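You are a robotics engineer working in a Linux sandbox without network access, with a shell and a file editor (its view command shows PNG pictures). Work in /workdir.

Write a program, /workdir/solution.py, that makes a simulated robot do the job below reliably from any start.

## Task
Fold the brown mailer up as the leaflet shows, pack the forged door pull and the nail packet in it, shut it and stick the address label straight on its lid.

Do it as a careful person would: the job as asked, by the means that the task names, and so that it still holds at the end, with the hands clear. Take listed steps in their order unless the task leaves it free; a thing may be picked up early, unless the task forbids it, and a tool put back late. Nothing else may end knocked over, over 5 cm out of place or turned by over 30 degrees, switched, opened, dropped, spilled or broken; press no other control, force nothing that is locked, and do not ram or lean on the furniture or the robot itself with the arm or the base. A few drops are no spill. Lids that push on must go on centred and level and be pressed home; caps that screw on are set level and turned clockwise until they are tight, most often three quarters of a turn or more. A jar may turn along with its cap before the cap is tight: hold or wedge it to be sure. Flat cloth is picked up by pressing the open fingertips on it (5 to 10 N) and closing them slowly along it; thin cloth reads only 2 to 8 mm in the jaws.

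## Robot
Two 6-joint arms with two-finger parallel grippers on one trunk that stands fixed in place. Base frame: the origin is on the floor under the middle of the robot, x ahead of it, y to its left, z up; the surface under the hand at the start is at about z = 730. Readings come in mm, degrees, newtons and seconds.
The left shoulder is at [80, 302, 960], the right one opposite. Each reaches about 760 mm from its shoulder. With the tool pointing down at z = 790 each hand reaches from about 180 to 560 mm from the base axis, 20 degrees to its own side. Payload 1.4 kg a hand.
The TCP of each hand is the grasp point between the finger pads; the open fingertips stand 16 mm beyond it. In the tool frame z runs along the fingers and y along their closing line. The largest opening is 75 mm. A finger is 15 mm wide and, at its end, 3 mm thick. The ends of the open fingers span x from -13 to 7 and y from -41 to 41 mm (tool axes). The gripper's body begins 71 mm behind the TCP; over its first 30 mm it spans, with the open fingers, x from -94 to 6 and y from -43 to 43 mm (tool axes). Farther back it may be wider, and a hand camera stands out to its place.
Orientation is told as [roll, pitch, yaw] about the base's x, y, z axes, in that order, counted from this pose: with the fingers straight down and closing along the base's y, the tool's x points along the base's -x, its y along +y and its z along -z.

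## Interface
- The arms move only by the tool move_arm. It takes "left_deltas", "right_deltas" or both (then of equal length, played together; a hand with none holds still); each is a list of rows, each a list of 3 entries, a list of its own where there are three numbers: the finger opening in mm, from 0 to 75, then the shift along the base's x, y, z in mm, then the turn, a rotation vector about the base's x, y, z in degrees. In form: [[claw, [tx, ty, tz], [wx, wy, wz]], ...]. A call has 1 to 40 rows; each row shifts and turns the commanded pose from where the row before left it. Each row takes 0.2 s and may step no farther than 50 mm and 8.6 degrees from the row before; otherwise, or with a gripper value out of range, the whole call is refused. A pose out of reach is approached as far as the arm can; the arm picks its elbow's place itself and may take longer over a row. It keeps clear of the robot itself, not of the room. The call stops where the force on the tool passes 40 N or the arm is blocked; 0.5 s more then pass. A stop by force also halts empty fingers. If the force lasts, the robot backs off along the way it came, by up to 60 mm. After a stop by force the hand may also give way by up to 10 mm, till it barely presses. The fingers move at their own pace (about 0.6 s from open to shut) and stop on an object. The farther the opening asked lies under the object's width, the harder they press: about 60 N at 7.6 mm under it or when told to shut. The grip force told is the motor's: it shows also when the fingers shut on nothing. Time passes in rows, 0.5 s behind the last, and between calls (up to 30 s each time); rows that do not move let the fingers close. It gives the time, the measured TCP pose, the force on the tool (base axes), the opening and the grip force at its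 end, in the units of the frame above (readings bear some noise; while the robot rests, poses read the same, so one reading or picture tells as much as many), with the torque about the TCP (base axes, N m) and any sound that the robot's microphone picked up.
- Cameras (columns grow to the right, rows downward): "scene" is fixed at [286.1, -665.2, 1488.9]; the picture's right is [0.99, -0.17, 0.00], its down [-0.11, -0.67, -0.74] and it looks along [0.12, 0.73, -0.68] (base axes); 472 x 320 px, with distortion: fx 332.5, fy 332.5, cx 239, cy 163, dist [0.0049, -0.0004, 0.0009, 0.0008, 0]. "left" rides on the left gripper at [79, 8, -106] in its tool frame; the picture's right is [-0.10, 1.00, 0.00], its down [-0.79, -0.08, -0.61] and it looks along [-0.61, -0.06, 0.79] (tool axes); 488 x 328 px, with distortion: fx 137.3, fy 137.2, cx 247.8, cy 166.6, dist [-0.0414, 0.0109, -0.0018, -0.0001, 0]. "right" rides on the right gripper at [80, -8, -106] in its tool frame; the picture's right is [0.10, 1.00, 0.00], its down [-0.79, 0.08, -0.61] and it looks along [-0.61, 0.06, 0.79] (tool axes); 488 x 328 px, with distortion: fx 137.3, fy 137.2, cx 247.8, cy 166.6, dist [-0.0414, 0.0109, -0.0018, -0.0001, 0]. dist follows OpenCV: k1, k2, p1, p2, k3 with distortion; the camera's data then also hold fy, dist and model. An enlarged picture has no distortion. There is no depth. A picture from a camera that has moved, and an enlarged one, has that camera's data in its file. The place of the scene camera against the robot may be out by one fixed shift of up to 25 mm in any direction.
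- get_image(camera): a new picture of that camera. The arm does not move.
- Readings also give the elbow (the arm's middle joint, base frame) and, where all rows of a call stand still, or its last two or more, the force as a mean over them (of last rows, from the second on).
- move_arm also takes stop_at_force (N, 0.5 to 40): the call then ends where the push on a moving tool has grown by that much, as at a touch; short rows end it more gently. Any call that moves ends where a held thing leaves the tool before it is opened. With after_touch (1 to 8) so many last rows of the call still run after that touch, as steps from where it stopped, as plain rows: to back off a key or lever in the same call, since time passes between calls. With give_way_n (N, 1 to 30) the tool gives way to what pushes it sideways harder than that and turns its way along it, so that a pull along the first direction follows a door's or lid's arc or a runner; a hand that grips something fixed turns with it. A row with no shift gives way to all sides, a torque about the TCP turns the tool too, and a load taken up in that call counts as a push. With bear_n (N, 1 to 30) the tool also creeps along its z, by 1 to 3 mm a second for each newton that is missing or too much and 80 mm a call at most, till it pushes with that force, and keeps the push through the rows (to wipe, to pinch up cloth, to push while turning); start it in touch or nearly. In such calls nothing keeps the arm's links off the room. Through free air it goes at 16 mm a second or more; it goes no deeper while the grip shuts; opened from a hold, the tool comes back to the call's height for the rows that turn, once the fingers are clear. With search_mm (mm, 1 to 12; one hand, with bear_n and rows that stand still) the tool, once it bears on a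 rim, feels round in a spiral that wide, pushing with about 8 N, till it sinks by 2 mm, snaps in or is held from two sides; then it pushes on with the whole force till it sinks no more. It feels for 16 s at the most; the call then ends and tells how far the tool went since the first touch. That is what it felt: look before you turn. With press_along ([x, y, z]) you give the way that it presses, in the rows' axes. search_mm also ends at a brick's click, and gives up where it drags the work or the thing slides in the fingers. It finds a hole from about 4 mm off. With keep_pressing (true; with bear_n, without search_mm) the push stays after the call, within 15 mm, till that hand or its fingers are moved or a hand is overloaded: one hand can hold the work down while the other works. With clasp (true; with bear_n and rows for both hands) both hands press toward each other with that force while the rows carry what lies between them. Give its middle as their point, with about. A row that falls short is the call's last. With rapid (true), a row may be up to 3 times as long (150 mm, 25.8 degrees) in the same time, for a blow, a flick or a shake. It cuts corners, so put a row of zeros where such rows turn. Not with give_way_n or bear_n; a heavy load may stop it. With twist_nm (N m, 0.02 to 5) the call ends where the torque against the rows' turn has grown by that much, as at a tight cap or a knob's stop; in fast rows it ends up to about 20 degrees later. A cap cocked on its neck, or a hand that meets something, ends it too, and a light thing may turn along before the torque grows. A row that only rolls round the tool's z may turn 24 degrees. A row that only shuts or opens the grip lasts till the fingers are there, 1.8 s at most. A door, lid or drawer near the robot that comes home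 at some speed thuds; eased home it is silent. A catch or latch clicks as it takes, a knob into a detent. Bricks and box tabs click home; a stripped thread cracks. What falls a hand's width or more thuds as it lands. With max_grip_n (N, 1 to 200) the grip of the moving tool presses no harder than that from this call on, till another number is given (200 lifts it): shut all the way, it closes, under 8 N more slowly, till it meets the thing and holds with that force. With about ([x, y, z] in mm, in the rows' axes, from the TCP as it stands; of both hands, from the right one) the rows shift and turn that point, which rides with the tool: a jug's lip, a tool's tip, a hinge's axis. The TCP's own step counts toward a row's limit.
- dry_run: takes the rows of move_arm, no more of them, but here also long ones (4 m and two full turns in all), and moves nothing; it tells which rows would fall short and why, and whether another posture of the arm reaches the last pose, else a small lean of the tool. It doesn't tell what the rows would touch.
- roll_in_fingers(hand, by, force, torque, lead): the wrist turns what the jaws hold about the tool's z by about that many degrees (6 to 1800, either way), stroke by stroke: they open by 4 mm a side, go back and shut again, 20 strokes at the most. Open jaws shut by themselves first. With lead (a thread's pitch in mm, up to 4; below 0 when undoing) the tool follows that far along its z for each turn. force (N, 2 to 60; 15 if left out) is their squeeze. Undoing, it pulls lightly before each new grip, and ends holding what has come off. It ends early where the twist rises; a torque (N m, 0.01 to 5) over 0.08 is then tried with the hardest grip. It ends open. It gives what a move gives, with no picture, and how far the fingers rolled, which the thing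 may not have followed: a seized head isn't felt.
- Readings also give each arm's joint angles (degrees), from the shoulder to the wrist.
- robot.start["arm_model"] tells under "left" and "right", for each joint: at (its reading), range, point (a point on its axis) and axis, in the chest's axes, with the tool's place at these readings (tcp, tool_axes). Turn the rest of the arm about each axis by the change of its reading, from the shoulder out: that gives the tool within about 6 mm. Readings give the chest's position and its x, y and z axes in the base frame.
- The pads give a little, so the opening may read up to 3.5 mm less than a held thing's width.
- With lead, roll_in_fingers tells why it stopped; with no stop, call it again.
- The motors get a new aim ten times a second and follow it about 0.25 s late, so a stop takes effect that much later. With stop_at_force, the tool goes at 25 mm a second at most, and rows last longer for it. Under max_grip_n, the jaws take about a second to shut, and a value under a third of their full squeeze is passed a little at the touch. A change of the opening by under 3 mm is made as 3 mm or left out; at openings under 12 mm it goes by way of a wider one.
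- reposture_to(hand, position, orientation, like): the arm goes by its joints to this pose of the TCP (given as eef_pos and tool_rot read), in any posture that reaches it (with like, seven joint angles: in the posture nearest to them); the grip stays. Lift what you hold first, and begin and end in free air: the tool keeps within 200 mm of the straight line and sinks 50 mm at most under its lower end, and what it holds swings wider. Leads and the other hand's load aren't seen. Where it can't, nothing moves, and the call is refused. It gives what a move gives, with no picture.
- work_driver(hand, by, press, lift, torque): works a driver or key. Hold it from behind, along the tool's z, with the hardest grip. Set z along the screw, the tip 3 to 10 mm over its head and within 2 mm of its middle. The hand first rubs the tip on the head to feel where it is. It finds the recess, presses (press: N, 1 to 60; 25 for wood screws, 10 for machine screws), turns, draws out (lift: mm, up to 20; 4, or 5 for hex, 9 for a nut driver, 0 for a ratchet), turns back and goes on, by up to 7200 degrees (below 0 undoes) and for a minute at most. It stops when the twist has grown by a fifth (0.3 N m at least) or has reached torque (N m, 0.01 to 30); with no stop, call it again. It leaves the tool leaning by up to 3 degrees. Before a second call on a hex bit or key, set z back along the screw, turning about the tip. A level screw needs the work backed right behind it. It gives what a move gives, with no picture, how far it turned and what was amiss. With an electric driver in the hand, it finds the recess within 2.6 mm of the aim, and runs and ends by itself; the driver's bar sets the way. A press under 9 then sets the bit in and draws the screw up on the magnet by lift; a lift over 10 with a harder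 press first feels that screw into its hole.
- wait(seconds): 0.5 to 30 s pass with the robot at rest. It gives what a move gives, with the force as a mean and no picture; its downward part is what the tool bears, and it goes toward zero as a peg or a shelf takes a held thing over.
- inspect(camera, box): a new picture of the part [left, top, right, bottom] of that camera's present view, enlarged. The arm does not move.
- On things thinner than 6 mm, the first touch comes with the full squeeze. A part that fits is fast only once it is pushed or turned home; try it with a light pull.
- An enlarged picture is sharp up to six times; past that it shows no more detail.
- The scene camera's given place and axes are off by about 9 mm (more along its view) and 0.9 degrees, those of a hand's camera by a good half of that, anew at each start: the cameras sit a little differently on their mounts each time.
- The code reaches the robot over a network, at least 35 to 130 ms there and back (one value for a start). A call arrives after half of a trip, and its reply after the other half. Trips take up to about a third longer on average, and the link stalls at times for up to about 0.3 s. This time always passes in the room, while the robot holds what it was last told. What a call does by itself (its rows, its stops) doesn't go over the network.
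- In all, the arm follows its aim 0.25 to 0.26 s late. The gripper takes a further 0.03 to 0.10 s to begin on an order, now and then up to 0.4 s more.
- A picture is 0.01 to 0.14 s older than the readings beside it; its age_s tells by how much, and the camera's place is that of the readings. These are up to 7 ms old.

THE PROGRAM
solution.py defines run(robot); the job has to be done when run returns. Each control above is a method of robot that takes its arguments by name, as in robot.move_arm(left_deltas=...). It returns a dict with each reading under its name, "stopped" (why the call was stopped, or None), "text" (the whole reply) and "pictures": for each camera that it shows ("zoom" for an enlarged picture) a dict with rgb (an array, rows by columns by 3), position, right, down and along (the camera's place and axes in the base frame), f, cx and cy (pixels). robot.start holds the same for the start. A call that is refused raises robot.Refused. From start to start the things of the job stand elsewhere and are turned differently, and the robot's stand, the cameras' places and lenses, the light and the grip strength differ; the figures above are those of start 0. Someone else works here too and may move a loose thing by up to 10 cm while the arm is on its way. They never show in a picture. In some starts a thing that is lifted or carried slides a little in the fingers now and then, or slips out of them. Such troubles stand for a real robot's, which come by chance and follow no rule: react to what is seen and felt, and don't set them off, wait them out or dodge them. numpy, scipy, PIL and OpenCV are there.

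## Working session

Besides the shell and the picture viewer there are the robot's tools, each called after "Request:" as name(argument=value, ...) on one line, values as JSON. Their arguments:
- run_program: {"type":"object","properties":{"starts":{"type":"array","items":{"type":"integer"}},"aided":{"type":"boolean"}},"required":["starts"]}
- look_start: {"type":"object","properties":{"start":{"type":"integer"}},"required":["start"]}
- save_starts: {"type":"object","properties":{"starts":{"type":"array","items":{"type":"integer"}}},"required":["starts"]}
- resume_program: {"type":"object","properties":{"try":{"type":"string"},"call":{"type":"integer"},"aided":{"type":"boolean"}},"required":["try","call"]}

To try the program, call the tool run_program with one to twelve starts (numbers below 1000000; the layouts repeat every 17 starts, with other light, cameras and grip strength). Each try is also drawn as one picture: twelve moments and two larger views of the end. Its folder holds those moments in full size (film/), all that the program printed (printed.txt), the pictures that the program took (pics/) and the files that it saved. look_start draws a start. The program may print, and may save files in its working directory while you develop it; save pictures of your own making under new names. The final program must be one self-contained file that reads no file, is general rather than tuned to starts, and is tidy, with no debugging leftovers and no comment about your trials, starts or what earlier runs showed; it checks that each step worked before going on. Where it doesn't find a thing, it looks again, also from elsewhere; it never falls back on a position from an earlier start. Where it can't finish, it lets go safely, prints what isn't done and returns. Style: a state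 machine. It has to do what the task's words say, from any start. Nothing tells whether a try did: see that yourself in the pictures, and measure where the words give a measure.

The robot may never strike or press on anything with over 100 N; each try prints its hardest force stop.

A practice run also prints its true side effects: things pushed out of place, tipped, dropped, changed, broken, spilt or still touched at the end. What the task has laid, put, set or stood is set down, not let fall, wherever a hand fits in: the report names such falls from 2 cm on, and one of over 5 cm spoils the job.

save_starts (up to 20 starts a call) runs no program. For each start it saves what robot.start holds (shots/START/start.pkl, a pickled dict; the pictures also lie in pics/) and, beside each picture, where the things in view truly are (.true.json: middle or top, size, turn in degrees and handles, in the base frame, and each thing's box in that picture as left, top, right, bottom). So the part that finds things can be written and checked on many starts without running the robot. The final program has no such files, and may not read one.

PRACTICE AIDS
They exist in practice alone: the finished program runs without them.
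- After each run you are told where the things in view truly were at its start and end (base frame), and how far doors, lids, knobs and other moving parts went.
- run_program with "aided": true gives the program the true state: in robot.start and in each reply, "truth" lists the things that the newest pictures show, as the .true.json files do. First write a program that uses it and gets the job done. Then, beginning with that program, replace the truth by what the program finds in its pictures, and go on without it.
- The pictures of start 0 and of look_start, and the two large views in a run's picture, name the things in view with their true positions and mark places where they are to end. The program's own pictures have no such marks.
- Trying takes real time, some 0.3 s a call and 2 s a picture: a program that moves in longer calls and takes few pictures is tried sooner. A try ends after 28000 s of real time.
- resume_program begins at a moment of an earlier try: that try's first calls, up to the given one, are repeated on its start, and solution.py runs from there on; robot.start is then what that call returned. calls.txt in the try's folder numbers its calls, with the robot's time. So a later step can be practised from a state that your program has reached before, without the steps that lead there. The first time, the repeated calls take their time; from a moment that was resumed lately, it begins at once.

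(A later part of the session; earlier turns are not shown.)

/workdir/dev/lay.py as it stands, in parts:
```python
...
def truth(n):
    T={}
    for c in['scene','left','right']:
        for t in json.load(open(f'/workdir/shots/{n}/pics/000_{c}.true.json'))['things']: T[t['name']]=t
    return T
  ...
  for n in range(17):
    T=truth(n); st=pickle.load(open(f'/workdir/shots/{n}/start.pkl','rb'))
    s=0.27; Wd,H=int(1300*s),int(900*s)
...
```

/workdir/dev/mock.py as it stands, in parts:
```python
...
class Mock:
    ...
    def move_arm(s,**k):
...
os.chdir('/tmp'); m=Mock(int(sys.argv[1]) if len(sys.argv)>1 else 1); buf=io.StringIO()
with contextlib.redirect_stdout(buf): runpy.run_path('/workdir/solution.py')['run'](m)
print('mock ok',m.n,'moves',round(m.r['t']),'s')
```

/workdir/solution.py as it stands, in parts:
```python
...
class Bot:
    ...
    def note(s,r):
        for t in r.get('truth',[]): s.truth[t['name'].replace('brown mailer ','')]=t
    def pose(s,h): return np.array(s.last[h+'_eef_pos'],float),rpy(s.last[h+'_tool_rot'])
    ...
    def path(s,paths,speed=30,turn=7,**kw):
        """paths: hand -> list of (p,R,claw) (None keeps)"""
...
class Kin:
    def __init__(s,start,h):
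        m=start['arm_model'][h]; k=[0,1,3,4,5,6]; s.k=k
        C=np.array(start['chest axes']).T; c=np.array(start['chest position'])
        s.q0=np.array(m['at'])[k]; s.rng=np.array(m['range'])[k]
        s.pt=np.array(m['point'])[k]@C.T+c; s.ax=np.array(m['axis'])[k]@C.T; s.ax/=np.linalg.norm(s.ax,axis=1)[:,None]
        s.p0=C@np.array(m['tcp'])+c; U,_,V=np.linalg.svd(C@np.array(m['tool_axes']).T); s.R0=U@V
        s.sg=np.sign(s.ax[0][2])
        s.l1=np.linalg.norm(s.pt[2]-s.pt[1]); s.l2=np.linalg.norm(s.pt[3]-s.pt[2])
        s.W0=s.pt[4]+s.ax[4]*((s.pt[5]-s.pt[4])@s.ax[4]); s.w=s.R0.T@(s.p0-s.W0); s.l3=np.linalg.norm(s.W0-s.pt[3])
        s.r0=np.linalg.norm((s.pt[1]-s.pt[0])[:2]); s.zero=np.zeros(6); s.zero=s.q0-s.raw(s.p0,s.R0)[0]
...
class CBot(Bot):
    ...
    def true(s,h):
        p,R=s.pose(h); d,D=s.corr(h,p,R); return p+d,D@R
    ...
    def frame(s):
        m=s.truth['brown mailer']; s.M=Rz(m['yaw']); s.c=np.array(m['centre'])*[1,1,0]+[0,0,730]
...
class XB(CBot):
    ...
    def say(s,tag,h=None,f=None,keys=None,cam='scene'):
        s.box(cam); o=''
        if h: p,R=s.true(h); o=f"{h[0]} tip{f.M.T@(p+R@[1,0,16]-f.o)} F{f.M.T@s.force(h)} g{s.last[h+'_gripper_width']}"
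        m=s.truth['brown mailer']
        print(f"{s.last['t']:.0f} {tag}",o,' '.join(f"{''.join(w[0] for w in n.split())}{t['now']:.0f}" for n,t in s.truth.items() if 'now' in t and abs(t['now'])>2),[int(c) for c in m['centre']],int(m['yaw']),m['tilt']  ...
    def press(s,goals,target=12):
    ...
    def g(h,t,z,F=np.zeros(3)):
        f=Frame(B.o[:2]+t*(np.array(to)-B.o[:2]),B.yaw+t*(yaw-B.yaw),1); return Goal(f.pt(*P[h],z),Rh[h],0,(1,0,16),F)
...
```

```bash
cd /workdir && head -8 runs/024_start9/calls.txt && tail -3 runs/024_start9/calls.txt && head -3 runs/023_start9/calls.txt && python3 -c "
import pickle
L=pickle.load(open('runs/024_start9/log.pkl','rb'))
r=[e for e in L if e[0]=='move'][-1][2]
print({k:(v if k not in('truth','text') else '...') for k,v in r.items()})
print(r['text'])
p=[e for e in L if e[0]=='pic'][-1][3]; print({k:(v if k!='rgb' else v.shape) for k,v in p.items()})
st=pickle.load(open('shots/9/start.pkl','rb')); print(st.keys()); print({k:(v if k!='rgb' else v.shape) for k,v in st['pictures']['left'].items()})
"; cat dev/t4.py
```

```text
1 0.0 s inspect
2 3.0 s move_arm
3 4.5 s move_arm
4 5.2 s move_arm
5 6.0 s move_arm
6 6.8 s move_arm
7 7.6 s move_arm
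8 8.3 s move_arm
31 33.2 s inspect
32 34.6 s move_arm
33 34.6 s inspect
1 2.0 s move_arm
2 3.1 s move_arm
3 4.3 s move_arm
{'stopped': None, 'text': '...', 't': 34.6, 'left_eef_pos': [391.9, 197.2, 792.8], 'left_tool_rot': [-15.3, -1.2, 35.3], 'left_wrist_force': [5.2, -2.2, -2.9], 'left_moment': [-0.07, -0.03, 0.04], 'left_gripper_width': 36.0, 'left_grip_force': 0.2, 'left_joint angles': [7.3, 27.1, 0.0, 118.6, 23.0, 79.5, 43.5], 'left_elbow': [199.0, 282.0, 1195.0], 'right_eef_pos': [421.2, 35.3, 747.3], 'right_tool_rot': [38.8, 2.1, 31.6], 'right_wrist_force': [1.7, -2.4, 12.4], 'right_moment': [0.06, 0.03, -0.04], 'right_gripper_width': 0.0, 'right_grip_force': 38.4, 'right_joint angles': [30.8, 90.5, 0.0, 15.2, 77.1, 51.2, -1.1], 'right_elbow': [303.9, -155.0, 957.9], "left joints allow a turn about the tool's z of": [170.0, -70.0], 'chest position': [0.0, -0.2, 960.0], 'chest axes': [[1.0, 0.0, 0.0001], [0.0, 1.0, 0.0001], [-0.0001, -0.0001, 1.0]], 'truth': '...', 'pictures': {}}
t: 34.6
left_eef_pos: [391.9, 197.2, 792.8]
left_tool_rot: [-15.3, -1.2, 35.3]
left_wrist_force: [5.2, -2.2, -2.9]
left_moment: [-0.07, -0.03, 0.04]
left_gripper_width: 36.0
left_grip_force: 0.2
left_joint angles: [7.3, 27.1, 0.0, 118.6, 23.0, 79.5, 43.5]
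left_elbow: [199.0, 282.0, 1195.0]
right_eef_pos: [421.2, 35.3, 747.3]
right_tool_rot: [38.8, 2.1, 31.6]
right_wrist_force: [1.7, -2.4, 12.4]
right_moment: [0.06, 0.03, -0.04]
right_gripper_width: 0.0
right_grip_force: 38.4
right_joint angles: [30.8, 90.5, 0.0, 15.2, 77.1, 51.2, -1.1]
right_elbow: [303.9, -155.0, 957.9]
left joints allow a turn about the tool's z of: [170.0, -70.0]
chest position: [0.0, -0.2, 960.0]
chest axes: [[1.0, 0.0, 0.0001], [0.0, 1.0, 0.0001], [-0.0001, -0.0001, 1.0]]
{'position': array([ 457. , -592.2, 1343.4]), 'right': array([ 0.9999, -0.0107,  0.    ]), 'down': array([-0.0065, -0.6072, -0.7945]), 'along': array([ 0.0085,  0.7945, -0.6072]), 'f': 904.7, 'cx': 271.3, 'cy': 130.7, 'age_s': 0.077, 'rgb': (319, 472, 3)}
dict_keys(['stopped', 'text', 't', 'left_eef_pos', 'left_tool_rot', 'left_wrist_force', 'left_moment', 'left_gripper_width', 'left_grip_force', 'left_joint angles', 'left_elbow', 'right_eef_pos', 'right_tool_rot', 'right_wrist_force', 'right_moment', 'right_gripper_width', 'right_grip_force', 'right_joint angles', 'right_elbow', 'chest position', 'chest axes', 'pictures', 'arm_model'])
{'position': array([ 270.8,  311.9, 1052. ]), 'right': array([1.069e-01, 9.943e-01, 9.000e-04]), 'down': array([ 0.7827, -0.0847,  0.6167]), 'along': array([ 0.6132, -0.0653, -0.7872]), 'f': 137.3, 'cx': 247.8, 'cy': 166.6, 'fy': 137.2, 'dist': array([-0.0414,  0.0109, -0.0018, -0.0001,  0.    ]), 'model': 'radial', 'age_s': 0.022, 'rgb': (328, 488, 3)}
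import sys
for f in('base','kin','flat'): exec(open(f'/workdir/dev/{f}.py').read())
from scipy.optimize import least_squares
np.set_printoptions(precision=2)
for run in ('005_start1','005_start9'):
    out,o,yaw=pickle.load(open(f'/workdir/v/cal_{run}.pkl','rb')); st=pickle.load(open(f'/workdir/shots/{run.split("start")[1]}/start.pkl','rb'))
    for h in('left','right'):
        K=Kin(st,h); D=[d for d in out if d[0]==h]
        print(run,h,'fk err',np.std([K.fk(d[1])[0]-d[5] for d in D],0),np.mean([K.fk(d[1])[0]-d[5] for d in D],0))
        pre=[]
        for _,q,x,n,H,tcp,R,cam in D:
            p,_,A,P=K.fk(q,True); J=np.vstack([np.cross(A,tcp-P).T*np.pi/180,A.T])
            # gravity torques: masses at elbow mid, forearm mid, wrist, hand
            ms=[(1,1.3,(P[1]+P[2])/2),(2,1.0,(P[2]+P[3])/2),(3,.45,P[4]),(4,.4,P[5]),(5,.6,tcp+R@[-43,0,-90])]
            tau=np.array([sum(A[j]@np.cross((c-P[j])/1000,[0,0,-9.81*m]) for k,m,c in ms if k>=j) for j in range(6)])
            cp=cam['position']; Jc=np.vstack([np.c_[R,np.cross(R.T,tcp-cp).T*np.pi/180],np.c_[np.zeros((3,3)),R]])
            Jb=np.array([[1,0,0,0,0,0],[0,1,0,0,0,0],np.r_[np.cross([0,0,1],tcp-o)*np.pi/180,0,0,1]]).T
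            pre.append((J,tau,Jc,Jb,x,np.linalg.cholesky(np.linalg.inv(np.linalg.inv(H)+np.diag([.3**2]*3+[.1**2]*3))).T))
        for name in('off','off+sag','off+sag+play'):
            def res(v,raw=False):
                R_=[]
                for J,tau,Jc,Jb,x,Lw in pre:
                    dq=v[:6].copy()
                    if 'sag' in name: dq+=v[15:21]*tau
                    if 'play' in name: dq+=v[21:27]*np.tanh(tau/0.05)
                    e=J@dq+Jc@v[6:12]+Jb@v[12:15]-x; R_.append(e if raw else Lw@e)
                if raw: return np.array(R_)
                return np.r_[np.concatenate(R_),v/np.array([3]*6+[4]*3+[.6]*3+[.5,.5,.4]+[.5]*6+[.5]*6)]
            s=least_squares(res,np.zeros(27),loss='soft_l1'); v=s.x
            print('  ',name,int(s.cost),'rms',res(v,True).std(0),'off',v[:6],'cam',v[6:12],'b',v[12:15], *( ['sag',v[15:21]] if 'sag' in name else []),*(['play',v[21:]] if 'play' in name else []))
print(pre[0][1],pre[1][1])
```

```bash
cd /workdir && mkdir -p src
cat > src/a_math.py <<'EOF'
from collections import namedtuple

import cv2
import numpy as np
from scipy.spatial.transform import Rotation

TABLE = 730.0
HANDS = ('left', 'right')
OTHER = {'left': 'right', 'right': 'left'}
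SIDE = {'left': 1, 'right': -1}
UP = np.array([0.0, 0.0, 1.0])
DOWN = np.diag([-1.0, 1.0, -1.0])


class Trouble(Exception):
    """A step did not go as it should."""


def vec(*values):
    return np.array(values, float)


def norm(v):
    return np.linalg.norm(v, axis=-1)


def unit(v):
    return v / np.maximum(norm(v), 1e-9)[..., None]


def sin(degrees):
    return np.sin(np.radians(degrees))


def cos(degrees):
    return np.cos(np.radians(degrees))


def wrap(degrees):
    return (degrees + 180.0) % 360.0 - 180.0


def azimuth(v):
    return np.degrees(np.arctan2(v[..., 1], v[..., 0]))


def turn(rotvec):
    """Rotation matrix of a rotation vector in degrees."""
    return cv2.Rodrigues(np.radians(np.asarray(rotvec, float)))[0]


def turn_of(R):
    """Rotation vector, in degrees, of a rotation matrix."""
    return Rotation.from_matrix(R).as_rotvec(degrees=True)


def Rx(a):
    return turn([a, 0, 0])


def Ry(a):
    return turn([0, a, 0])


def Rz(a):
    return turn([0, 0, a])


# A pose for one hand: the tool point `tip` is to be at p with the tool's axes R, pushing with `push` newtons.
Goal = namedtuple('Goal', 'p R claw tip push')


class Place:
    """A frame on the table. With mirror = -1 its x axis is reversed, so one plan serves both sides."""

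    def __init__(self, xy, yaw, mirror=1):
        self.xy, self.yaw, self.mirror = vec(*xy[:2]), wrap(yaw), mirror
        self.origin = vec(*self.xy, TABLE)
        self.axes = Rz(yaw) * [mirror, 1, 1]

    def mirrored(self, mirror):
        return Place(self.xy, self.yaw, mirror)

    def world(self, points):
        return np.asarray(points, float) @ self.axes.T + self.origin

    def local(self, points):
        return (np.asarray(points, float) - self.origin) @ self.axes

    def goal(self, at, lean=(0, 0), cam=0, claw=0, finger=(0, 0), push=(0, 0, 0)):
        """Fingertips at `at`, the wrist leaning toward +x and +y by `lean` degrees, the camera side toward
        the azimuth `cam`. With `finger`, the tip of the finger on that side is placed, not the middle."""
        R = self.axes @ Rx(-lean[1]) @ Ry(lean[0]) @ Rz(cam - 180) @ DOWN * [1, self.mirror, 1]
        which = np.sign(np.round(R[:, 1] @ self.axes @ vec(*finger, 0), 6))
        return Goal(self.world(at), R, claw, vec(1, which * claw / 2, 16), self.axes @ vec(*push))
EOF
cat > src/b_arm.py <<'EOF'


# ---------------------------------------------------------------- arms

JOINTS = [0, 1, 3, 4, 5, 6]
JOINT_STIFFNESS = vec(250, 300, 300, 30, 25, 9)
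# Balls (x, y, z, radius) that cover the gripper, in the tool frame.
GRIPPER = vec((1, 0, 12, 4), (-5, 0, -6, 12), (-15, 0, -28, 20), (-30, 0, -52, 24), (-70, 0, -56, 18),
              (-8, 29, -84, 15), (-8, -29, -84, 15), (-80, 29, -84, 15), (-80, -29, -84, 15),
              (-44, 29, -84, 15), (-44, -29, -84, 15), (-43, 0, -115, 32), (35, 0, -125, 10), (86, 0, -122, 19))
ARM_RADII = vec(26, 33, 50, 34, 33)
RADII = np.r_[GRIPPER[:, 3], ARM_RADII]


class Arm:
    """Kinematics of one arm, and the map between its readings and where the tool truly is."""

    def __init__(self, start, hand):
        model = start['arm_model'][hand]
        chest, origin = np.array(start['chest axes']).T, np.array(start['chest position'])
        self.q0 = np.array(model['at'])[JOINTS]
        self.range = np.array(model['range'])[JOINTS]
        self.points = np.array(model['point'])[JOINTS] @ chest.T + origin
        self.axes = unit(np.array(model['axis'])[JOINTS] @ chest.T)
        self.p0 = chest @ model['tcp'] + origin
        self.R0 = Rotation.from_matrix(chest @ np.array(model['tool_axes']).T).as_matrix()
        P, A = self.points, self.axes
        wrist = P[4] + A[4] * ((P[5] - P[4]) @ A[4])
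        self.shoulder = P[0]
        self.sense = np.sign(A[0, 2])
        self.lengths = norm((P[1] - P[0])[:2]), norm(P[2] - P[1]), norm(P[3] - P[2]), norm(wrist - P[3])
        self.wrist = self.R0.T @ (wrist - self.p0)
        self.zero = np.zeros(6)
        self.zero = self.q0 - self.solve(self.p0, self.R0)[0]
        self.offset = np.zeros(6)
        self.sag = vec(0, 0, 0.3, 0.35, 0.15, 0)
        self.shift = np.zeros(3)
        self.yaw = 0.0

    def forward(self, q):
        """TCP, tool axes, joint axes and points on them."""
        R, t, axes, points = np.eye(3), np.zeros(3), [], []
        for axis, point, change in zip(self.axes, self.points, q - self.q0):
            axes.append(R @ axis)
            points.append(R @ point + t)
            step = turn(axis * change)
            t, R = t + R @ (point - step @ point), R @ step
        return R @ self.p0 + t, R @ self.R0, np.array(axes), np.array(points)

    def solve(self, p, R):
        """Joint angles, room to the nearest limit (about degrees) and covering balls, for any batch of poses."""
        r0, l1, l2, l3 = self.lengths
        wrist = p + R @ self.wrist
        out = unit((wrist - self.shoulder) * [1, 1, 0])
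        z = R[..., 2]
        side = np.arcsin(np.clip((z * np.cross(UP, out)).sum(-1), -1, 1))
        pitch = np.arctan2((z * out).sum(-1), z[..., 2]) % (2 * np.pi)
        s, c = np.sin(pitch)[..., None], np.cos(pitch)[..., None]
        knuckle, across = wrist - l3 * (s * out + c * UP), s * UP - c * out
        root = vec(*self.shoulder[:2], self.points[1, 2]) + r0 * out
        span = knuckle - root
        slack = l1 + l2 - norm(span)
        length = np.minimum(norm(span), l1 + l2 - 1e-6)
        bend = np.arccos(np.clip((length ** 2 - l1 ** 2 - l2 ** 2) / (2 * l1 * l2), -1, 1))
        lift = np.arctan2((span * out).sum(-1), span[..., 2]) - np.arcsin(np.minimum(l2 * np.sin(bend) / length, 1))
        roll = np.arctan2((R[..., 1] * across).sum(-1), -(R[..., 0] * across).sum(-1))
        q = np.degrees(np.stack([self.sense * np.radians(azimuth(out)), lift, bend, pitch - lift - bend,
                                 -self.sense * side, self.sense * roll], -1)) + self.zero
        room = np.minimum(np.minimum(q - self.range[:, 0], self.range[:, 1] - q).min(-1), 0.7 * slack)
        back = unit(root + l1 * (np.sin(lift)[..., None] * out + np.cos(lift)[..., None] * UP) - knuckle)
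        links = np.stack([knuckle + 130 * back, knuckle + 70 * back, knuckle - 9 * back, wrist, wrist - 70 * across], -2)
        balls = np.concatenate([p[..., None, :] + GRIPPER[:, :3] @ np.swapaxes(R, -1, -2), links], -2)
        return q, room, balls

    def loads(self, q):
        """TCP, tool axes, Jacobian (per degree) and gravity torques."""
        p, R, A, P = self.forward(q)
        masses = [(1, 1.3, (P[1] + P[2]) / 2), (2, 1.0, (P[2] + P[3]) / 2), (3, 0.45, P[4]), (4, 0.4, P[5]),
                  (5, 0.6, p + R @ [-43, 0, -90])]
        torque = np.zeros(6)
        for link, mass, centre in masses:
            torque[:link + 1] += (A * np.cross(centre - P, -9.81e-3 * mass * UP)).sum(1)[:link + 1]
        return p, R, np.vstack([np.radians(np.cross(A, p - P).T), A.T]), torque

    def truly(self, p, R):
        """Where the tool is when it reads p, R."""
        _, _, jacobian, torque = self.loads(self.solve(p, R)[0])
        error = jacobian @ (self.offset + self.sag * torque)
        swing = np.cross(np.radians(self.yaw) * UP, p - [400, 0, 0])
        return p + error[:3] + self.shift + swing, turn(error[3:] + self.yaw * UP) @ R

    def reading(self, goal):
        """The pose to command for a goal."""
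        p, R = goal.p - goal.R @ goal.tip, goal.R
        a, B = p, R
        for _ in range(3):
            got, axes = self.truly(a, B)
            a, B = a + p - got, R @ axes.T @ B
        if goal.push.any():
            jacobian = self.loads(self.solve(a, B)[0])[2]
            lever = np.degrees(jacobian[:3].T) + np.cross(jacobian[3:].T, B @ goal.tip)
            give = jacobian @ np.degrees(lever @ goal.push / 1000 / JOINT_STIFFNESS)
            a, B = a + give[:3], turn(give[3:]) @ B
        return a, B
EOF
cat > src/c_rig.py <<'EOF'


# ---------------------------------------------------------------- moving

class Rig:
    """Both arms, moved by goals."""

    def __init__(self, robot):
        self.robot, self.state = robot, robot.start
        self.arms = {h: Arm(robot.start, h) for h in HANDS}
        self.command = {h: self.read(h) for h in HANDS}
        self.claw = {h: float(np.clip(round(self.width(h)), 0, 75)) for h in HANDS}
        self.goal = {}

    def read(self, hand):
        angles = Rotation.from_euler('xyz', self.state[hand + '_tool_rot'], degrees=True)
        return vec(*self.state[hand + '_eef_pos']), angles.as_matrix() @ DOWN

    def pose(self, hand):
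        return self.arms[hand].truly(*self.read(hand))

    def tip(self, hand, point=None):
        p, R = self.pose(hand)
        return p + R @ (self.goal[hand].tip if point is None else point)

    def force(self, hand):
        return vec(*self.state[hand + '_wrist_force'])

    def width(self, hand):
        return self.state[hand + '_gripper_width']

    def rows(self, paths, speed, spin):
        """Cuts the paths, played together, into rows; gives the rows and the pose after each."""
        now = dict(self.command)
        rows, poses = {h: [] for h in paths}, {h: [] for h in paths}
        for i in range(max(map(len, paths.values()))):
            goals = {h: path[min(i, len(path) - 1)] for h, path in paths.items()}
            ends = {h: self.arms[h].reading(goal) for h, goal in goals.items()}
            steps = {h: (p - now[h][0], turn_of(R @ now[h][1].T)) for h, (p, R) in ends.items()}
            count = int(max(max(norm(d) / speed, norm(w) / spin) for d, w in steps.values())) + 1
            for h, (d, w) in steps.items():
                for k in range(1, count + 1):
                    rows[h].append([float(goals[h].claw), (d / count).tolist(), (w / count).tolist()])
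                    poses[h].append((now[h][0] + d * k / count, turn(w * k / count) @ now[h][1]))
                now[h] = ends[h]
        return rows, poses

    def move(self, paths, speed=30, spin=7, **options):
        """Plays a list of goals for each hand named; speed and spin are mm and degrees a row."""
        rows, poses = self.rows(paths, speed, spin)
        self.goal.update({h: path[-1] for h, path in paths.items()})
        for first in range(0, len(next(iter(rows.values()))), 40):
            part = slice(first, first + 40)
            self.state = self.robot.move_arm(**{h + '_deltas': rows[h][part] for h in paths}, **options)
            short = [f'{key} {self.state[key]}' for key in self.state if 'out of reach' in key]
            for h in paths:
                self.command[h], self.claw[h] = poses[h][part][-1], rows[h][part][-1][0]
            if self.state['stopped'] or short:
                self.command.update({h: self.read(h) for h in paths})
                raise Trouble(self.state['stopped'] or short[0])

    def go(self, hand, *goals, **options):
        self.move({hand: list(goals)}, **options)

    def follow(self, paths, speed=6, limit=18, every=2, again=1):
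        """Plays paths against a load: after every few goals, the aim is moved by what the tips still lack."""
        bias = {h: np.zeros(3) for h in paths}
        count = max(map(len, paths.values()))
        for first in [*range(0, count, every), *[count] * again]:
            part = {h: path[first:first + every] or path[-1:] for h, path in paths.items()}
            self.move({h: [g._replace(p=g.p + bias[h]) for g in goals] for h, goals in part.items()}, speed)
            for h, goals in part.items():
                total = bias[h] + 0.8 * (goals[-1].p - self.tip(h))
                bias[h] = total * min(1, limit / max(norm(total), 1e-6))

    def press(self, goals, force):
        """Lowers each hand from its goal till it bears with this force; gives how far each aim was lowered."""
        depth = {h: 0.0 for h in goals}
        for _ in range(10):
            self.move({h: [g._replace(p=g.p - depth[h] * UP)] for h, g in goals.items()}, speed=3)
            light = [h for h in goals if self.force(h)[2] < force]
            if not light:
                return depth
            for h in light:
                depth[h] += np.clip((force + 2 - self.force(h)[2]) / 4.5, 1, 2.5)
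        raise Trouble('no surface under the fingers')

    def grip(self, hand, claw):
        self.goal[hand] = self.goal[hand]._replace(claw=claw)
        self.claw[hand] = claw
        self.state = self.robot.move_arm(**{hand + '_deltas': [[float(claw), [0, 0, 0], [0, 0, 0]]] * 2})
        return self.width(hand)

    def wait(self, seconds):
        self.state = self.robot.wait(seconds=seconds)
EOF
cat > dev/g3.py <<'EOF'
import pickle,re
for f in('a_math','b_arm'): exec(open(f'/workdir/src/{f}.py').read())
np.set_printoptions(precision=1,suppress=True,linewidth=200)
out,st=pickle.load(open('runs/026_start9/guard.pkl','rb'))
A={h:Arm(st,h) for h in HANDS}
def balls(h,p,R): return A[h].solve(p,R)[2]
def gap(a,b): return (norm(a[:,None]-b)-RADII[:,None]-RADII).min()
H=[];F=[];BH=[];BF=[]
for c,d,R,cl,t in out:
    m=re.search(r'\(row (\d+): the arm would meet the other arm; short by ([\d.]+)',t)
    if m and int(m.group(1))>2: s=300-10*(int(m.group(1))-2)+float(m.group(2)); H.append(gap(balls('left',c,R['left']),balls('right',c-d*s,R['right'])))
    elif 'every' in t:
        F.append(gap(balls('left',c,R['left']),balls('right',c-d*30,R['right']))); BF+=[balls('left',c,R['left'])]+[balls('right',c-d*s,R['right']) for s in(0,150,300)]
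    m=re.search(r"(left|right) hand would fall short: row ([\d, ]+) \(row (\d+): the arm would meet the robot's body; short by ([\d.]+)",t)
    if m:
        h=m.group(1); last=int(m.group(2).split(',')[-1]); first=int(m.group(3)); row=first if first>2 else last
        if h=='left' and float(m.group(4))<25: BH.append(balls(h,c,R[h]))
        if h=='right' and (first>2 or 2<last<32): BH.append(balls(h,c-d*(300-10*(row-2)),R[h]))
print('hit',np.percentile(H,[0,5,50,95,100]),'free',np.percentile(F,[0,5,20]))
for b in BH[:40]:
    k=np.argmin(b[:,0]-RADII); print(k,b[k],b[k,0]-RADII[k],end=' | ')
BF=np.array(BF); print(); x=BF[...,0]-RADII
for z0 in range(760,1060,30):
    print(z0,[int(x[(BF[...,2]>z0)&(BF[...,2]<z0+30)&(abs(BF[...,1])>y0)&(abs(BF[...,1])<y0+80)].min(initial=999)) for y0 in range(0,480,80)])
EOF
python3 dev/g3.py
```

```text
hit [-39.8 -24.5  -7.3  27.4  57.8] free [-30.9 -18.6  -3.1]
18 [ 194.  -275.7  900.3] 160.9759137783078 | 14 [ 104.9 -276.3 1132.9] 78.92305543051245 | 18 [ 189.3 -235.   876. ] 156.33131473169718 | 14 [ 160.9 -223.6 1135.2] 134.91996655502334 | 14 [ 155.9 -173.  1134.7] 129.93617216719107 | 18 [ 187.  -308.8  946.5] 154.00311826960922 | 18 [ 194.5 -243.6  932.2] 161.54784872957245 | 14 [ 141.2 -290.6 1130.7] 115.21842861696558 | 14 [ 175.1 -258.5 1122.5] 149.05512151052113 | 14 [ 192.6  -76.7 1100.6] 166.5945906622848 | 13 [ 132.7 -262.4  873.6] 113.73185858839906 | 14 [ 269.4 -201.7 1078.2] 243.43606613389318 | 13 [ 202.8 -117.6  856.6] 183.8154847315309 | 18 [ 170.9 -279.3  895.4] 137.8776687194761 | 13 [ 95.9 -46.4 885.2] 76.89824104565832 | 14 [ 181.7 -128.9 1116.6] 155.67301480134586 | 14 [ 165.3 -266.8 1128.6] 139.25921541634094 | 14 [ 223.7 -213.8 1102.9] 197.73408394689883 | 13 [ 137.4 -187.2  944. ] 118.37755218978302 | 14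 [ 122.3 -266.9 1119.6] 96.34464406158915 | 13 [ 191.6 -292.7  898.5] 172.5662492356298 | 14 [ 139.1 -205.6 1150.9] 113.09241808709368 | 13 [ 129.1 -139.2  916.1] 110.11548985673136 | 14 [ 171.9 -268.4 1123.4] 145.92173928049448 | 14 [ 156.  -281.4 1118.2] 129.96931568262522 | 18 [ 163.9 -325.2  935. ] 130.85792180824404 | 13 [187.9 -80.5 950.6] 168.94797575320553 | 14 [ 195.  -159.1 1108.9] 169.01633819261124 | 14 [ 194.6 -221.3 1100.5] 168.5911090674505 | 0 [ 186.9 -261.9  797.7] 182.92626982074555 | 14 [ 162.2 -205.6 1137.8] 136.19784924195102 | 13 [ 152.  -168.9  886.8] 132.95035522490548 | 13 [ 173.7 -225.6  930.8] 154.67598301543322 | 13 [130.5 -42.3 912.1] 111.51906812918702 | 14 [ 146.4 -282.1 1121.5] 120.40430769336251 | 13 [ 194.3 -146.8  881.9] 175.28884818571757 | 13 [ 180.9 -195.6  835.4] 161.85330673246733 | 13 [ 190.  -260.   880.3] 171.00917136318128 | 13 [ 110.9 -239.7  918.1] 91.8977310581822 | 13 [ 136.3 -170.3  903.5] 117.32501758721259 | 
760 [231, 206, 174, 202, 183, 268]
790 [203, 180, 180, 175, 169, 267]
820 [170, 171, 152, 169, 171, 280]
850 [154, 171, 104, 180, 151, 156]
880 [172, 162, 109, 113, 105, 310]
910 [167, 164, 98, 114, 127, 153]
940 [137, 155, 123, 156, 176, 304]
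970 [177, 201, 155, 145, 156, 232]
1000 [137, 163, 142, 175, 176, 162]
1030 [135, 147, 154, 151, 163, 238]
```

```bash
cd /workdir && sed -i 's/wrist, wrist - 70 \* across\]/wrist, wrist + 70 * across]/' src/b_arm.py && python3 dev/g3.py | cut -c1-1500
```

```text
hit [-39.8 -24.5  -7.3   7.8  23.5] free [-30.9 -18.6  -3.1]
13 [ 200.8 -141.4  905.5] 181.77319670773727 | 14 [ 104.9 -276.3 1132.9] 78.92305543051245 | 14 [ 192.  -233.6 1092. ] 166.025774615864 | 14 [ 160.9 -223.6 1135.2] 134.91996655502334 | 14 [ 155.9 -173.  1134.7] 129.93617216719107 | 14 [ 203.7 -309.9 1113.2] 177.68229690382634 | 14 [ 193.7 -244.  1115.1] 167.72519833818478 | 14 [ 141.2 -290.6 1130.7] 115.21842861696558 | 14 [ 175.1 -258.5 1122.5] 149.05512151052113 | 14 [ 192.6  -76.7 1100.6] 166.5945906622848 | 13 [ 132.7 -262.4  873.6] 113.73185858839906 | 14 [ 269.4 -201.7 1078.2] 243.43606613389318 | 13 [ 202.8 -117.6  856.6] 183.8154847315309 | 14 [ 193.9 -275.  1096.9] 167.89928598946497 | 13 [ 95.9 -46.4 885.2] 76.89824104565832 | 14 [ 181.7 -128.9 1116.6] 155.67301480134586 | 14 [ 165.3 -266.8 1128.6] 139.25921541634094 | 14 [ 223.7 -213.8 1102.9] 197.73408394689883 | 13 [ 137.4 -187.2  944. ] 118.37755218978302 | 14 [ 122.3 -266.9 1119.6] 96.34464406158915 | 13 [ 191.6 -292.7  898.5] 172.5662492356298 | 14 [ 139.1 -205.6 1150.9] 113.09241808709368 | 13 [ 129.1 -139.2  916.1] 110.11548985673136 | 14 [ 171.9 -268.4 1123.4] 145.92173928049448 | 14 [ 156.  -281.4 1118.2] 129.96931568262522 | 14 [ 172.7 -327.3 1116.4] 146.65947909478442 | 13 [187.9 -80.5 950.6] 168.94797575320553 | 14 [ 195.  -159.1 1108.9] 169.01633819261124 | 14 [ 194.6 -221.3 1100.5] 168.5911090674505 | 0 [ 186.9 -261.9  797.7] 182.92626982074555 | 14 [ 162.2 -205.6 1137.8] 136.19784924195102 | 13 [ 152.  -168.9  886.8] 132.95035522490548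 | 13 [ 173.7 -
760 [231, 206, 174, 202, 183, 268]
790 [203, 180, 180, 195, 169, 267]
820 [170, 171, 190, 189, 171, 208]
850 [186, 186, 104, 180, 151, 156]
880 [172, 162, 109, 113, 157, 286]
910 [167, 164, 98, 114, 175, 153]
940 [137, 155, 123, 163, 176, 304]
970 [177, 201, 155, 173, 177, 232]
1000 [137, 163, 142, 175, 176, 162]
1030 [135, 147, 154, 151, 163, 238]
```

```bash
cd /workdir && cat > dev/h.py <<'EOF'


# ================= dev harness (not part of the final program) =================
import pickle, traceback, os
np.set_printoptions(precision=1, suppress=True, linewidth=200)
def plain(o):
    if isinstance(o, tuple) and hasattr(o, '_fields'): return ('@t', type(o).__name__, [plain(v) for v in o])
    if isinstance(o, dict): return {k: plain(v) for k, v in o.items() if k not in ('pictures', 'truth')}
    if isinstance(o, (list, tuple)): return type(o)(plain(v) for v in o)
    if isinstance(o, Spy): return ('@r',)
    if type(o).__name__ in globals() and hasattr(o, '__dict__') and not isinstance(o, type):
        if type(o).__name__ == 'Rig' and plain.rig: return ('@rig',)
        if type(o).__name__ == 'Rig': plain.rig = True
        return ('@o', type(o).__name__, plain(o.__dict__))
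    return o
def fancy(o, robot):
    if isinstance(o, tuple) and o and isinstance(o[0], str) and o[0].startswith('@'):
        if o[0] == '@r': return robot
        if o[0] == '@rig': return fancy.rig
        if o[0] == '@t': return globals()[o[1]](*[fancy(v, robot) for v in o[2]])
        x = object.__new__(globals()[o[1]])
        if o[1] == 'Rig': fancy.rig = x
        x.__dict__.update(fancy(o[2], robot)); return x
    if isinstance(o, dict): return {k: fancy(v, robot) for k, v in o.items()}
    if isinstance(o, (list, tuple)): return type(o)(fancy(v, robot) for v in o)
    return o
class Spy:
    def __init__(s, robot):
        s.r = robot; s.start = robot.start; s.Refused = robot.Refused; s.n = 0; s.truth = {}; s.log = []; s.last = robot.start; s.tag = ''; s.note(robot.start)
    def note(s, r):
        for t in r.get('truth', []): s.truth[t['name'].replace('brown mailer ', '')] = t
    def __getattr__(s, name):
        f = getattr(s.r, name)
        def call(**k):
            s.n += 1; r = f(**k)
            if r.get('pictures'):
                s.note(r); s.log.append(dict(n=s.n, tag=s.tag, cam=k.get('camera'), pic=list(r['pictures'].values())[0], truth=r.get('truth'), all=dict(s.truth), state={a: b for a, b in s.last.items() if a not in ('pictures', 'truth', 'text', 'arm_model')}))
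            elif 't' in r: s.last = r
            for a in r:
                if 'sound' in a or 'heard' in a or 'microphone' in a: print('   ~', s.n, a, r[a])
            return r
        return call
def say(job, tag, hand=None, place=None, cam='scene', half=200):
    spy = job.rig.robot; spy.tag = tag; o = ''
    if cam == 'scene':
        p = spy.scene; X = vec(*spy.truth['brown mailer']['centre']) + [0, 0, 50] - p['position']; z = X @ p['along']
        w = p['f'] * half / z; H, W = p['rgb'].shape[:2]; h = w * H / W
        u = np.clip(p['cx'] + p['f'] * (X @ p['right']) / z, w, W - w); v = np.clip(p['cy'] + p['f'] * (X @ p['down']) / z, h, H - h)
        spy.inspect(camera='scene', box=[int(u - w), int(v - h), int(u + w), int(v + h)])
    elif cam: spy.get_image(camera=cam)
    m = spy.truth['brown mailer']; P = Place(m['centre'], m['yaw'], place.mirror if place else 1)
    for h in ([hand] if isinstance(hand, str) else hand or []): o += f" {h[0]}{P.local(job.rig.tip(h))} F{np.round(job.rig.force(h) @ P.axes).astype(int)} g{job.rig.width(h)}"
    print(f"#{spy.n} {spy.last['t']:.0f}s {tag}{o} |", ' '.join(f"{''.join(w[0] for w in n.split())}{t['now']:.0f}" for n, t in spy.truth.items() if 'now' in t and abs(t['now']) > 2.5), [int(c) for c in m['centre']], int(m['yaw']), m['tilt'] or '')
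def run(robot):
    spy = Spy(robot)
    try:
        if RESUME:
            ck = pickle.load(open(f'/workdir/runs/{RESUME[0]}/ck_{RESUME[1]}.pkl', 'rb')); job = fancy(ck['job'], spy); state = ck['state']
            spy.n, spy.scene, spy.truth = ck['n'], ck['scene'], ck['truth']; spy.last = job.rig.state
            for f in os.listdir(f'/workdir/runs/{RESUME[0]}'):
                if f.startswith('ck_') and pickle.load(open(f'/workdir/runs/{RESUME[0]}/{f}', 'rb'))['n'] <= spy.n: open(f, 'wb').write(open(f'/workdir/runs/{RESUME[0]}/{f}', 'rb').read())
        else:
            spy.scene = robot.start['pictures']['scene']; job = Job(spy); state = job.FIRST
        while state and state != STOP:
            plain.rig = False; pickle.dump(dict(job=plain(job), state=state, n=spy.n, scene=spy.scene, truth=spy.truth), open(f'ck_{spy.n}.pkl', 'wb'))
            print(f'== {state} @{spy.n}'); spy.tag = state; state = job.step(state)
        plain.rig = False; pickle.dump(dict(job=plain(job), state=state, n=spy.n, scene=spy.scene, truth=spy.truth), open(f'ck_{spy.n}.pkl', 'wb')); print(f'== {state} @{spy.n}')
    except Exception as e:
        print(''.join(traceback.format_exception(e)[-4:]) if not isinstance(e, Trouble) else f'TROUBLE #{spy.n} {e} line {[f.lineno for f in traceback.extract_tb(e.__traceback__)]}')
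        if isinstance(e, Trouble): say(job, 'end', list(job.rig.goal))
    finally:
        pickle.dump(spy.log, open('log.pkl', 'wb'))
EOF
cat > b <<'EOF'
#!/bin/bash
# ./b [RUN CALL] ; env STOP=state
cd /workdir; cat ${SRC:-src/a_math.py src/b_arm.py src/c_rig.py dev/x_job.py} dev/h.py > solution.py
if [ -n "$1" ]; then echo "RESUME=('$1',$2)" >> solution.py; else echo "RESUME=None" >> solution.py; fi
echo "STOP='$STOP'" >> solution.py; python3 -m pyflakes solution.py 2>/dev/null | head; python3 -c "import ast;ast.parse(open('solution.py').read())"
EOF
chmod +x b
cat > dev/x_job.py <<'EOF'


CAL={'left':([-0.61,0.48,-0.99,0.94,-0.62,-0.83],[0,-.02,.37,.42,.08,.03],[6.79,-0.27,-0.37]),'right':([0.1,0.34,-0.65,-0.66,0.6,-3.47],[0,-.03,.25,.37,.28,.03],[0.67,0.8,0.01])}
def arc(hinge, sense, r, a, lift=0.0):
    """Point (across, z) at radius r on a panel raised by a degrees, `lift` off its outer face."""
    return hinge + sense * (r * cos(a) + lift * sin(a)), 1.3 + r * sin(a) - lift * cos(a)
def fits(rig, paths):
    """least room to the limits, least gap between the arms, least x"""
    n = max(map(len, paths.values())); B = {}; room = []
    for h, path in paths.items():
        path = list(path) + [path[-1]] * (n - len(path))
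        q, r, B[h] = rig.arms[h].solve(np.array([g.p - g.R @ g.tip for g in path]), np.array([g.R for g in path])); room.append(r.min())
    gap = (norm(B['left'][:, :, None] - B['right'][:, None]) - RADII[:, None] - RADII).min() if len(B) == 2 else 99
    return min(room), gap, min((b[..., 0] - RADII).min() for b in B.values())
class Job:
    FIRST = 'lay'
    def __init__(s, robot):
        s.rig = Rig(robot)
        for h, (off, sag, b) in CAL.items():
            a = s.rig.arms[h]; a.offset, a.sag, a.shift, a.yaw = vec(*off), vec(*sag), vec(b[0], b[1], 0) + np.cross(np.radians(b[2]) * UP, [-15, -78, 0]), b[2]
        s.rig.arms['left'].shift[2] = 1
        s.F, s.K, s.m = 'left', 'right', 1
    def step(s, state): return getattr(s, state)()
    def box(s, mirror=1, tag='look', hand=None, cam='scene'):
        say(s, tag, hand, Place((0, 0), 0, mirror), cam); m = s.rig.robot.truth['brown mailer']; return Place(m['centre'], m['yaw'], mirror)
    def angle(s, name): return s.rig.robot.truth[name]['now']
    def drag(s, to, points):
        rig = s.rig; B = s.box(); dyaw = wrap(to.yaw - B.yaw)
        def at(h, t, z, push=np.zeros(3)):
            p = Place(B.xy + t * (to.xy - B.xy), B.yaw + t * dyaw).world([*points[h], z]); home = Place(p, azimuth(rig.arms[h].shoulder - p))
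            return home.goal((0, 0, z), lean=(12, 0))._replace(push=push)
        print(fits(rig, {h: [at(h, t, 0) for t in (0, .5, 1)] for h in HANDS}))
        rig.move({h: [at(h, 0, 70), at(h, 0, 12)] for h in HANDS})
        dz = rig.press({h: at(h, 0, 3) for h in HANDS}, 9); n = int(max(norm(at(h, 1, 0).p - at(h, 0, 0).p) for h in HANDS) / 35) + 1
        for k in range(1, n + 1):
            rig.move({h: [at(h, k / n, 3 - dz[h], 4 * unit(at(h, k / n, 0).p - at(h, (k - 1) / n, 0).p))] for h in HANDS}, speed=12)
            for h in HANDS: dz[h] -= np.clip((rig.force(h)[2] - 11) / 6, -1.5, 1.5)
        rig.move({h: [at(h, 1, 8), at(h, 1, 70)] for h in HANDS})
    def lay(s):
        s.drag(Place((365, 50), -180), {'left': (-20, -75), 'right': (40, 100)})
        return 'front_lift'
    def front_lift(s):
        rig, F, K = s.rig, s.F, s.K; X = 24; P = s.box(s.m)
        hold = lambda z, push=(0, 0, 0): P.goal((X, 5, z), lean=(0, 40), push=push)
        lift = lambda y, z, lean=14, push=0: P.goal((X, y, z), lean=(0, -lean), claw=36, finger=(0, -1), push=(0, push, 0))
        rig.move({K: [hold(70), hold(9)], F: [lift(-125, 70), lift(-113, 35)]})
        rig.go(K, hold(3), hold(2, (0, 0, -15)), speed=5); P = s.box(s.m, 'hold', K)
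        rig.go(F, lift(-111, 9)); d = rig.press({F: lift(-111, 1)}, 13)[F]; z0 = rig.tip(F)[2] - TABLE + 1.2; print('z0', z0, d)
        rig.go(F, lift(-105, 1 - d, push=10), speed=5); say(s, 'edge', F, P)
        rig.go(F, lift(-105, z0 + 6, push=10), speed=2)
        rig.go(F, *[lift(y, z + z0, push=10 * cos(a) ** .5) for a in (12, 25, 38, 52) for y, z in [arc(-54, -1, 51, a)]], speed=4); say(s, 'lifted', HANDS, P)
        rig.go(F, lift(-122, 42), speed=15); s.z0 = z0
        return 'front_fold'
    def front_fold(s):
        rig, F, K = s.rig, s.F, s.K; X = 24; P = s.box(s.m, 'rel')
        if s.angle('front wall') < 10: raise Trouble('not up')
        lift = lambda y, z, lean=40: P.goal((X, y, z), lean=(0, -lean), claw=36, finger=(0, -1))
        rig.go(F, lift(-118, 20), lift(-112, 5 + s.z0), speed=12)
        rig.follow({F: [lift(-93, 6 + s.z0)] + [lift(*arc(-54, -1, 38, a, 1.3)) for a in (25, 50, 75)]}, again=0); say(s, '75', HANDS, P)
        rig.follow({F: [lift(*arc(-54, -1, 38, a, 1.3)) for a in (90, 105, 120, 132, 144)]}); say(s, '140', HANDS, P)
        rig.wait(8)
        rig.go(F, lift(*arc(-54, -1, 38, 110, 1.3)), lift(-75, 50), lift(-80, 85), speed=12)
        rig.go(K, P.goal((X, 10, 20), lean=(0, 40)), P.goal((X, 120, 170), lean=(0, 40)))
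        return 'back_wall'
    def take_front(s, hand, P, x, lean, cam):
        g = lambda z, claw: P.goal((x + (z - 12) * np.tan(np.radians(lean)), -55.5 - z * 0.1, z), lean=(lean, -6), cam=cam, claw=claw)
        s.rig.go(hand, g(80, 44), g(60, 44)); s.rig.go(hand, g(12, 44), speed=12); print('grip', s.rig.grip(hand, 0))
    def back_wall(s):
        rig, F, K = s.rig, s.F, s.K; P = s.box(s.m, 'free')
        s.take_front(F, P, 0, 0, 0); P = s.box(s.m, 'grip', F)
        wall = lambda a, down=0: P.goal((0, *arc(-54, -1, 11, a)), lean=(0, a - 90), push=(0, 0, -down))
        pusher = lambda r, a, lean=45: P.goal((0, *arc(54, 1, r, a, 3)), lean=(0, lean))
        rig.go(K, P.goal((0, 275, 170), lean=(0, 45)))
        rig.go(F, wall(70), wall(50), spin=5); say(s, 'tilt', F, P)
        rig.go(K, P.goal((0, 270, 70), lean=(0, 45)), P.goal((0, 205, 70), lean=(0, 45)), P.goal((0, 180, 100), lean=(0, 45)), speed=15); say(s, 'under', K, P)
        rig.move({F: [wall(68), wall(86, 5)], K: [pusher(145, 55), pusher(120, 75)]}, speed=12); say(s, 'lid', HANDS, P)
        rig.go(K, pusher(75, 85), pusher(38, 90), speed=10); say(s, 'down', HANDS, P)
        rig.follow({K: [pusher(38, a, 50) for a in (100, 112, 124, 134, 144)], F: [wall(86, 5)]}); say(s, '140', HANDS, P)
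        rig.wait(8)
        rig.go(K, pusher(38, 110, 50), P.goal((0, 90, 35), lean=(0, 50)), P.goal((0, 200, 80), lean=(0, 50)), P.goal((0, 260, 200), lean=(0, 30)), speed=15)
        rig.go(F, wall(86)); say(s, 'done', F, P)
        return 'turn_box'
EOF
cat > dev/mock2.py <<'EOF'
"""kinematic dry check of solution.py: python3 dev/mock2.py [x y yaw]  (box truth stays fixed)"""
import sys,pickle,json,os,numpy as np,runpy,io,contextlib,traceback
G=runpy.run_path('/workdir/solution.py'); G=G['run'].__globals__
class Refused(Exception): pass
class Mock:
    Refused=Refused
    def __init__(s,n=9):
        s.start=pickle.load(open(f'/workdir/shots/{n}/start.pkl','rb')); T={}
        for c in['scene','left','right']:
            for t in json.load(open(f'/workdir/shots/{n}/pics/000_{c}.true.json'))['things']: T[t['name']]=t
        s.A={h:G['Arm'](s.start,h) for h in G['HANDS']}; s.pics=s.start['pictures']; s.n=0
        if G['RESUME']:
            ck=pickle.load(open(f"/workdir/runs/{G['RESUME'][0]}/ck_{G['RESUME'][1]}.pkl",'rb')); T=ck['truth']; rig=ck['job'][2]['rig'][2]; s.start.update(rig['state']); s.P=dict(rig['command']); s.n=ck['n']
        else: s.P={h:(np.array(s.start[h+'_eef_pos']),G['Rotation'].from_euler('xyz',s.start[h+'_tool_rot'],degrees=True).as_matrix()@G['DOWN']) for h in s.A}
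        if len(sys.argv)>3: T['brown mailer'].update(centre=[float(sys.argv[1]),float(sys.argv[2]),731],yaw=float(sys.argv[3]))
        for t in T.values():
            if 'front wall' in t['name']: t['now']=max(t['now'],20)
        s.start['truth']=list(T.values()); s.r={k:v for k,v in s.start.items() if k!='arm_model'}; s.r['pictures']={}
    def move_arm(s,**k):
        s.r=dict(s.r); s.n+=1; H=[h for h in s.A if k.get(h+'_deltas')]; n=len(k[H[0]+'_deltas']); assert 1<=n<=40; bad={}
        for i in range(n):
            for h in H:
                c,d,w=k[h+'_deltas'][i]; assert 0<=c<=75 and np.linalg.norm(d)<=50.001 and np.linalg.norm(w)<=8.6,(c,d,w)
                s.P[h]=(s.P[h][0]+d,G['turn'](w)@s.P[h][1]); s.r[h+'_gripper_width']=max(c,2)
            S={h:s.A[h].solve(*s.P[h]) for h in s.A}; R=G['RADII']
            v={'gap':(G['norm'](S['left'][2][:,None]-S['right'][2])-R[:,None]-R).min()+8}
            for h in H: v['room '+h]=S[h][1]-3; v['body '+h]=(S[h][2][:,0]-R+1000*(S[h][2][:,2]>980)).min()-160; v['table '+h]=(S[h][2][3:,2]-R[3:]).min()-730
            for a,b in v.items():
                if b<0 and b<bad.get(a,(0,))[0]: bad[a]=(round(b),S[a.split()[-1]][0].round() if 'room' in a else '')
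        if bad: print('MOCK',s.n,[f.lineno-L0 for f in traceback.extract_stack() if f.filename.endswith('solution.py') and f.lineno>L0 and f.name not in('run','call','step')],bad,file=sys.stderr)
        for h in H:
            p,R=s.P[h]; s.r[h+'_eef_pos']=p.tolist(); s.r[h+'_tool_rot']=G['Rotation'].from_matrix(R@G['DOWN']).as_euler('xyz',degrees=True).tolist(); s.r[h+'_wrist_force']=[0,0,14]
        s.r['t']+=.6+.2*n; return s.r
    def wait(s,seconds): s.n+=1; return s.r
    def get_image(s,camera): s.n+=1; return {'pictures':{camera:s.pics[camera]},'truth':s.start['truth']}
    def inspect(s,camera,box): s.n+=1; return {'pictures':{'zoom':s.pics[camera]},'truth':s.start['truth']}
L0=sum(len(open(f'/workdir/src/{f}.py').readlines()) for f in('a_math','b_arm','c_rig'))
os.chdir('/tmp'); m=Mock(); buf=io.StringIO()
with contextlib.redirect_stdout(buf): G['run'](m)
t=buf.getvalue(); print(t[t.find('File'):] if 'File' in t else '', [l for l in t.split('\n') if 'TROUBLE' in l or l.startswith('(')]); print('mock',m.n,'calls',round(m.r['t']),'s')
EOF
STOP=turn_box ./b && python3 dev/mock2.py 365 50 -180; STOP=front_lift ./b && python3 dev/mock2.py
```

```text
 ['(np.float64(62.50016332086963), np.float64(47.655236016693834), np.float64(224.69586950464452))']
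mock 53 calls 63 s
 ['(np.float64(10.10949329736951), np.float64(42.09133104597191), np.float64(224.69586950464452))']
mock 10 calls 13 s
```

```bash
cd /workdir && STOP=turn_box ./b
```

```text
(no output)
```

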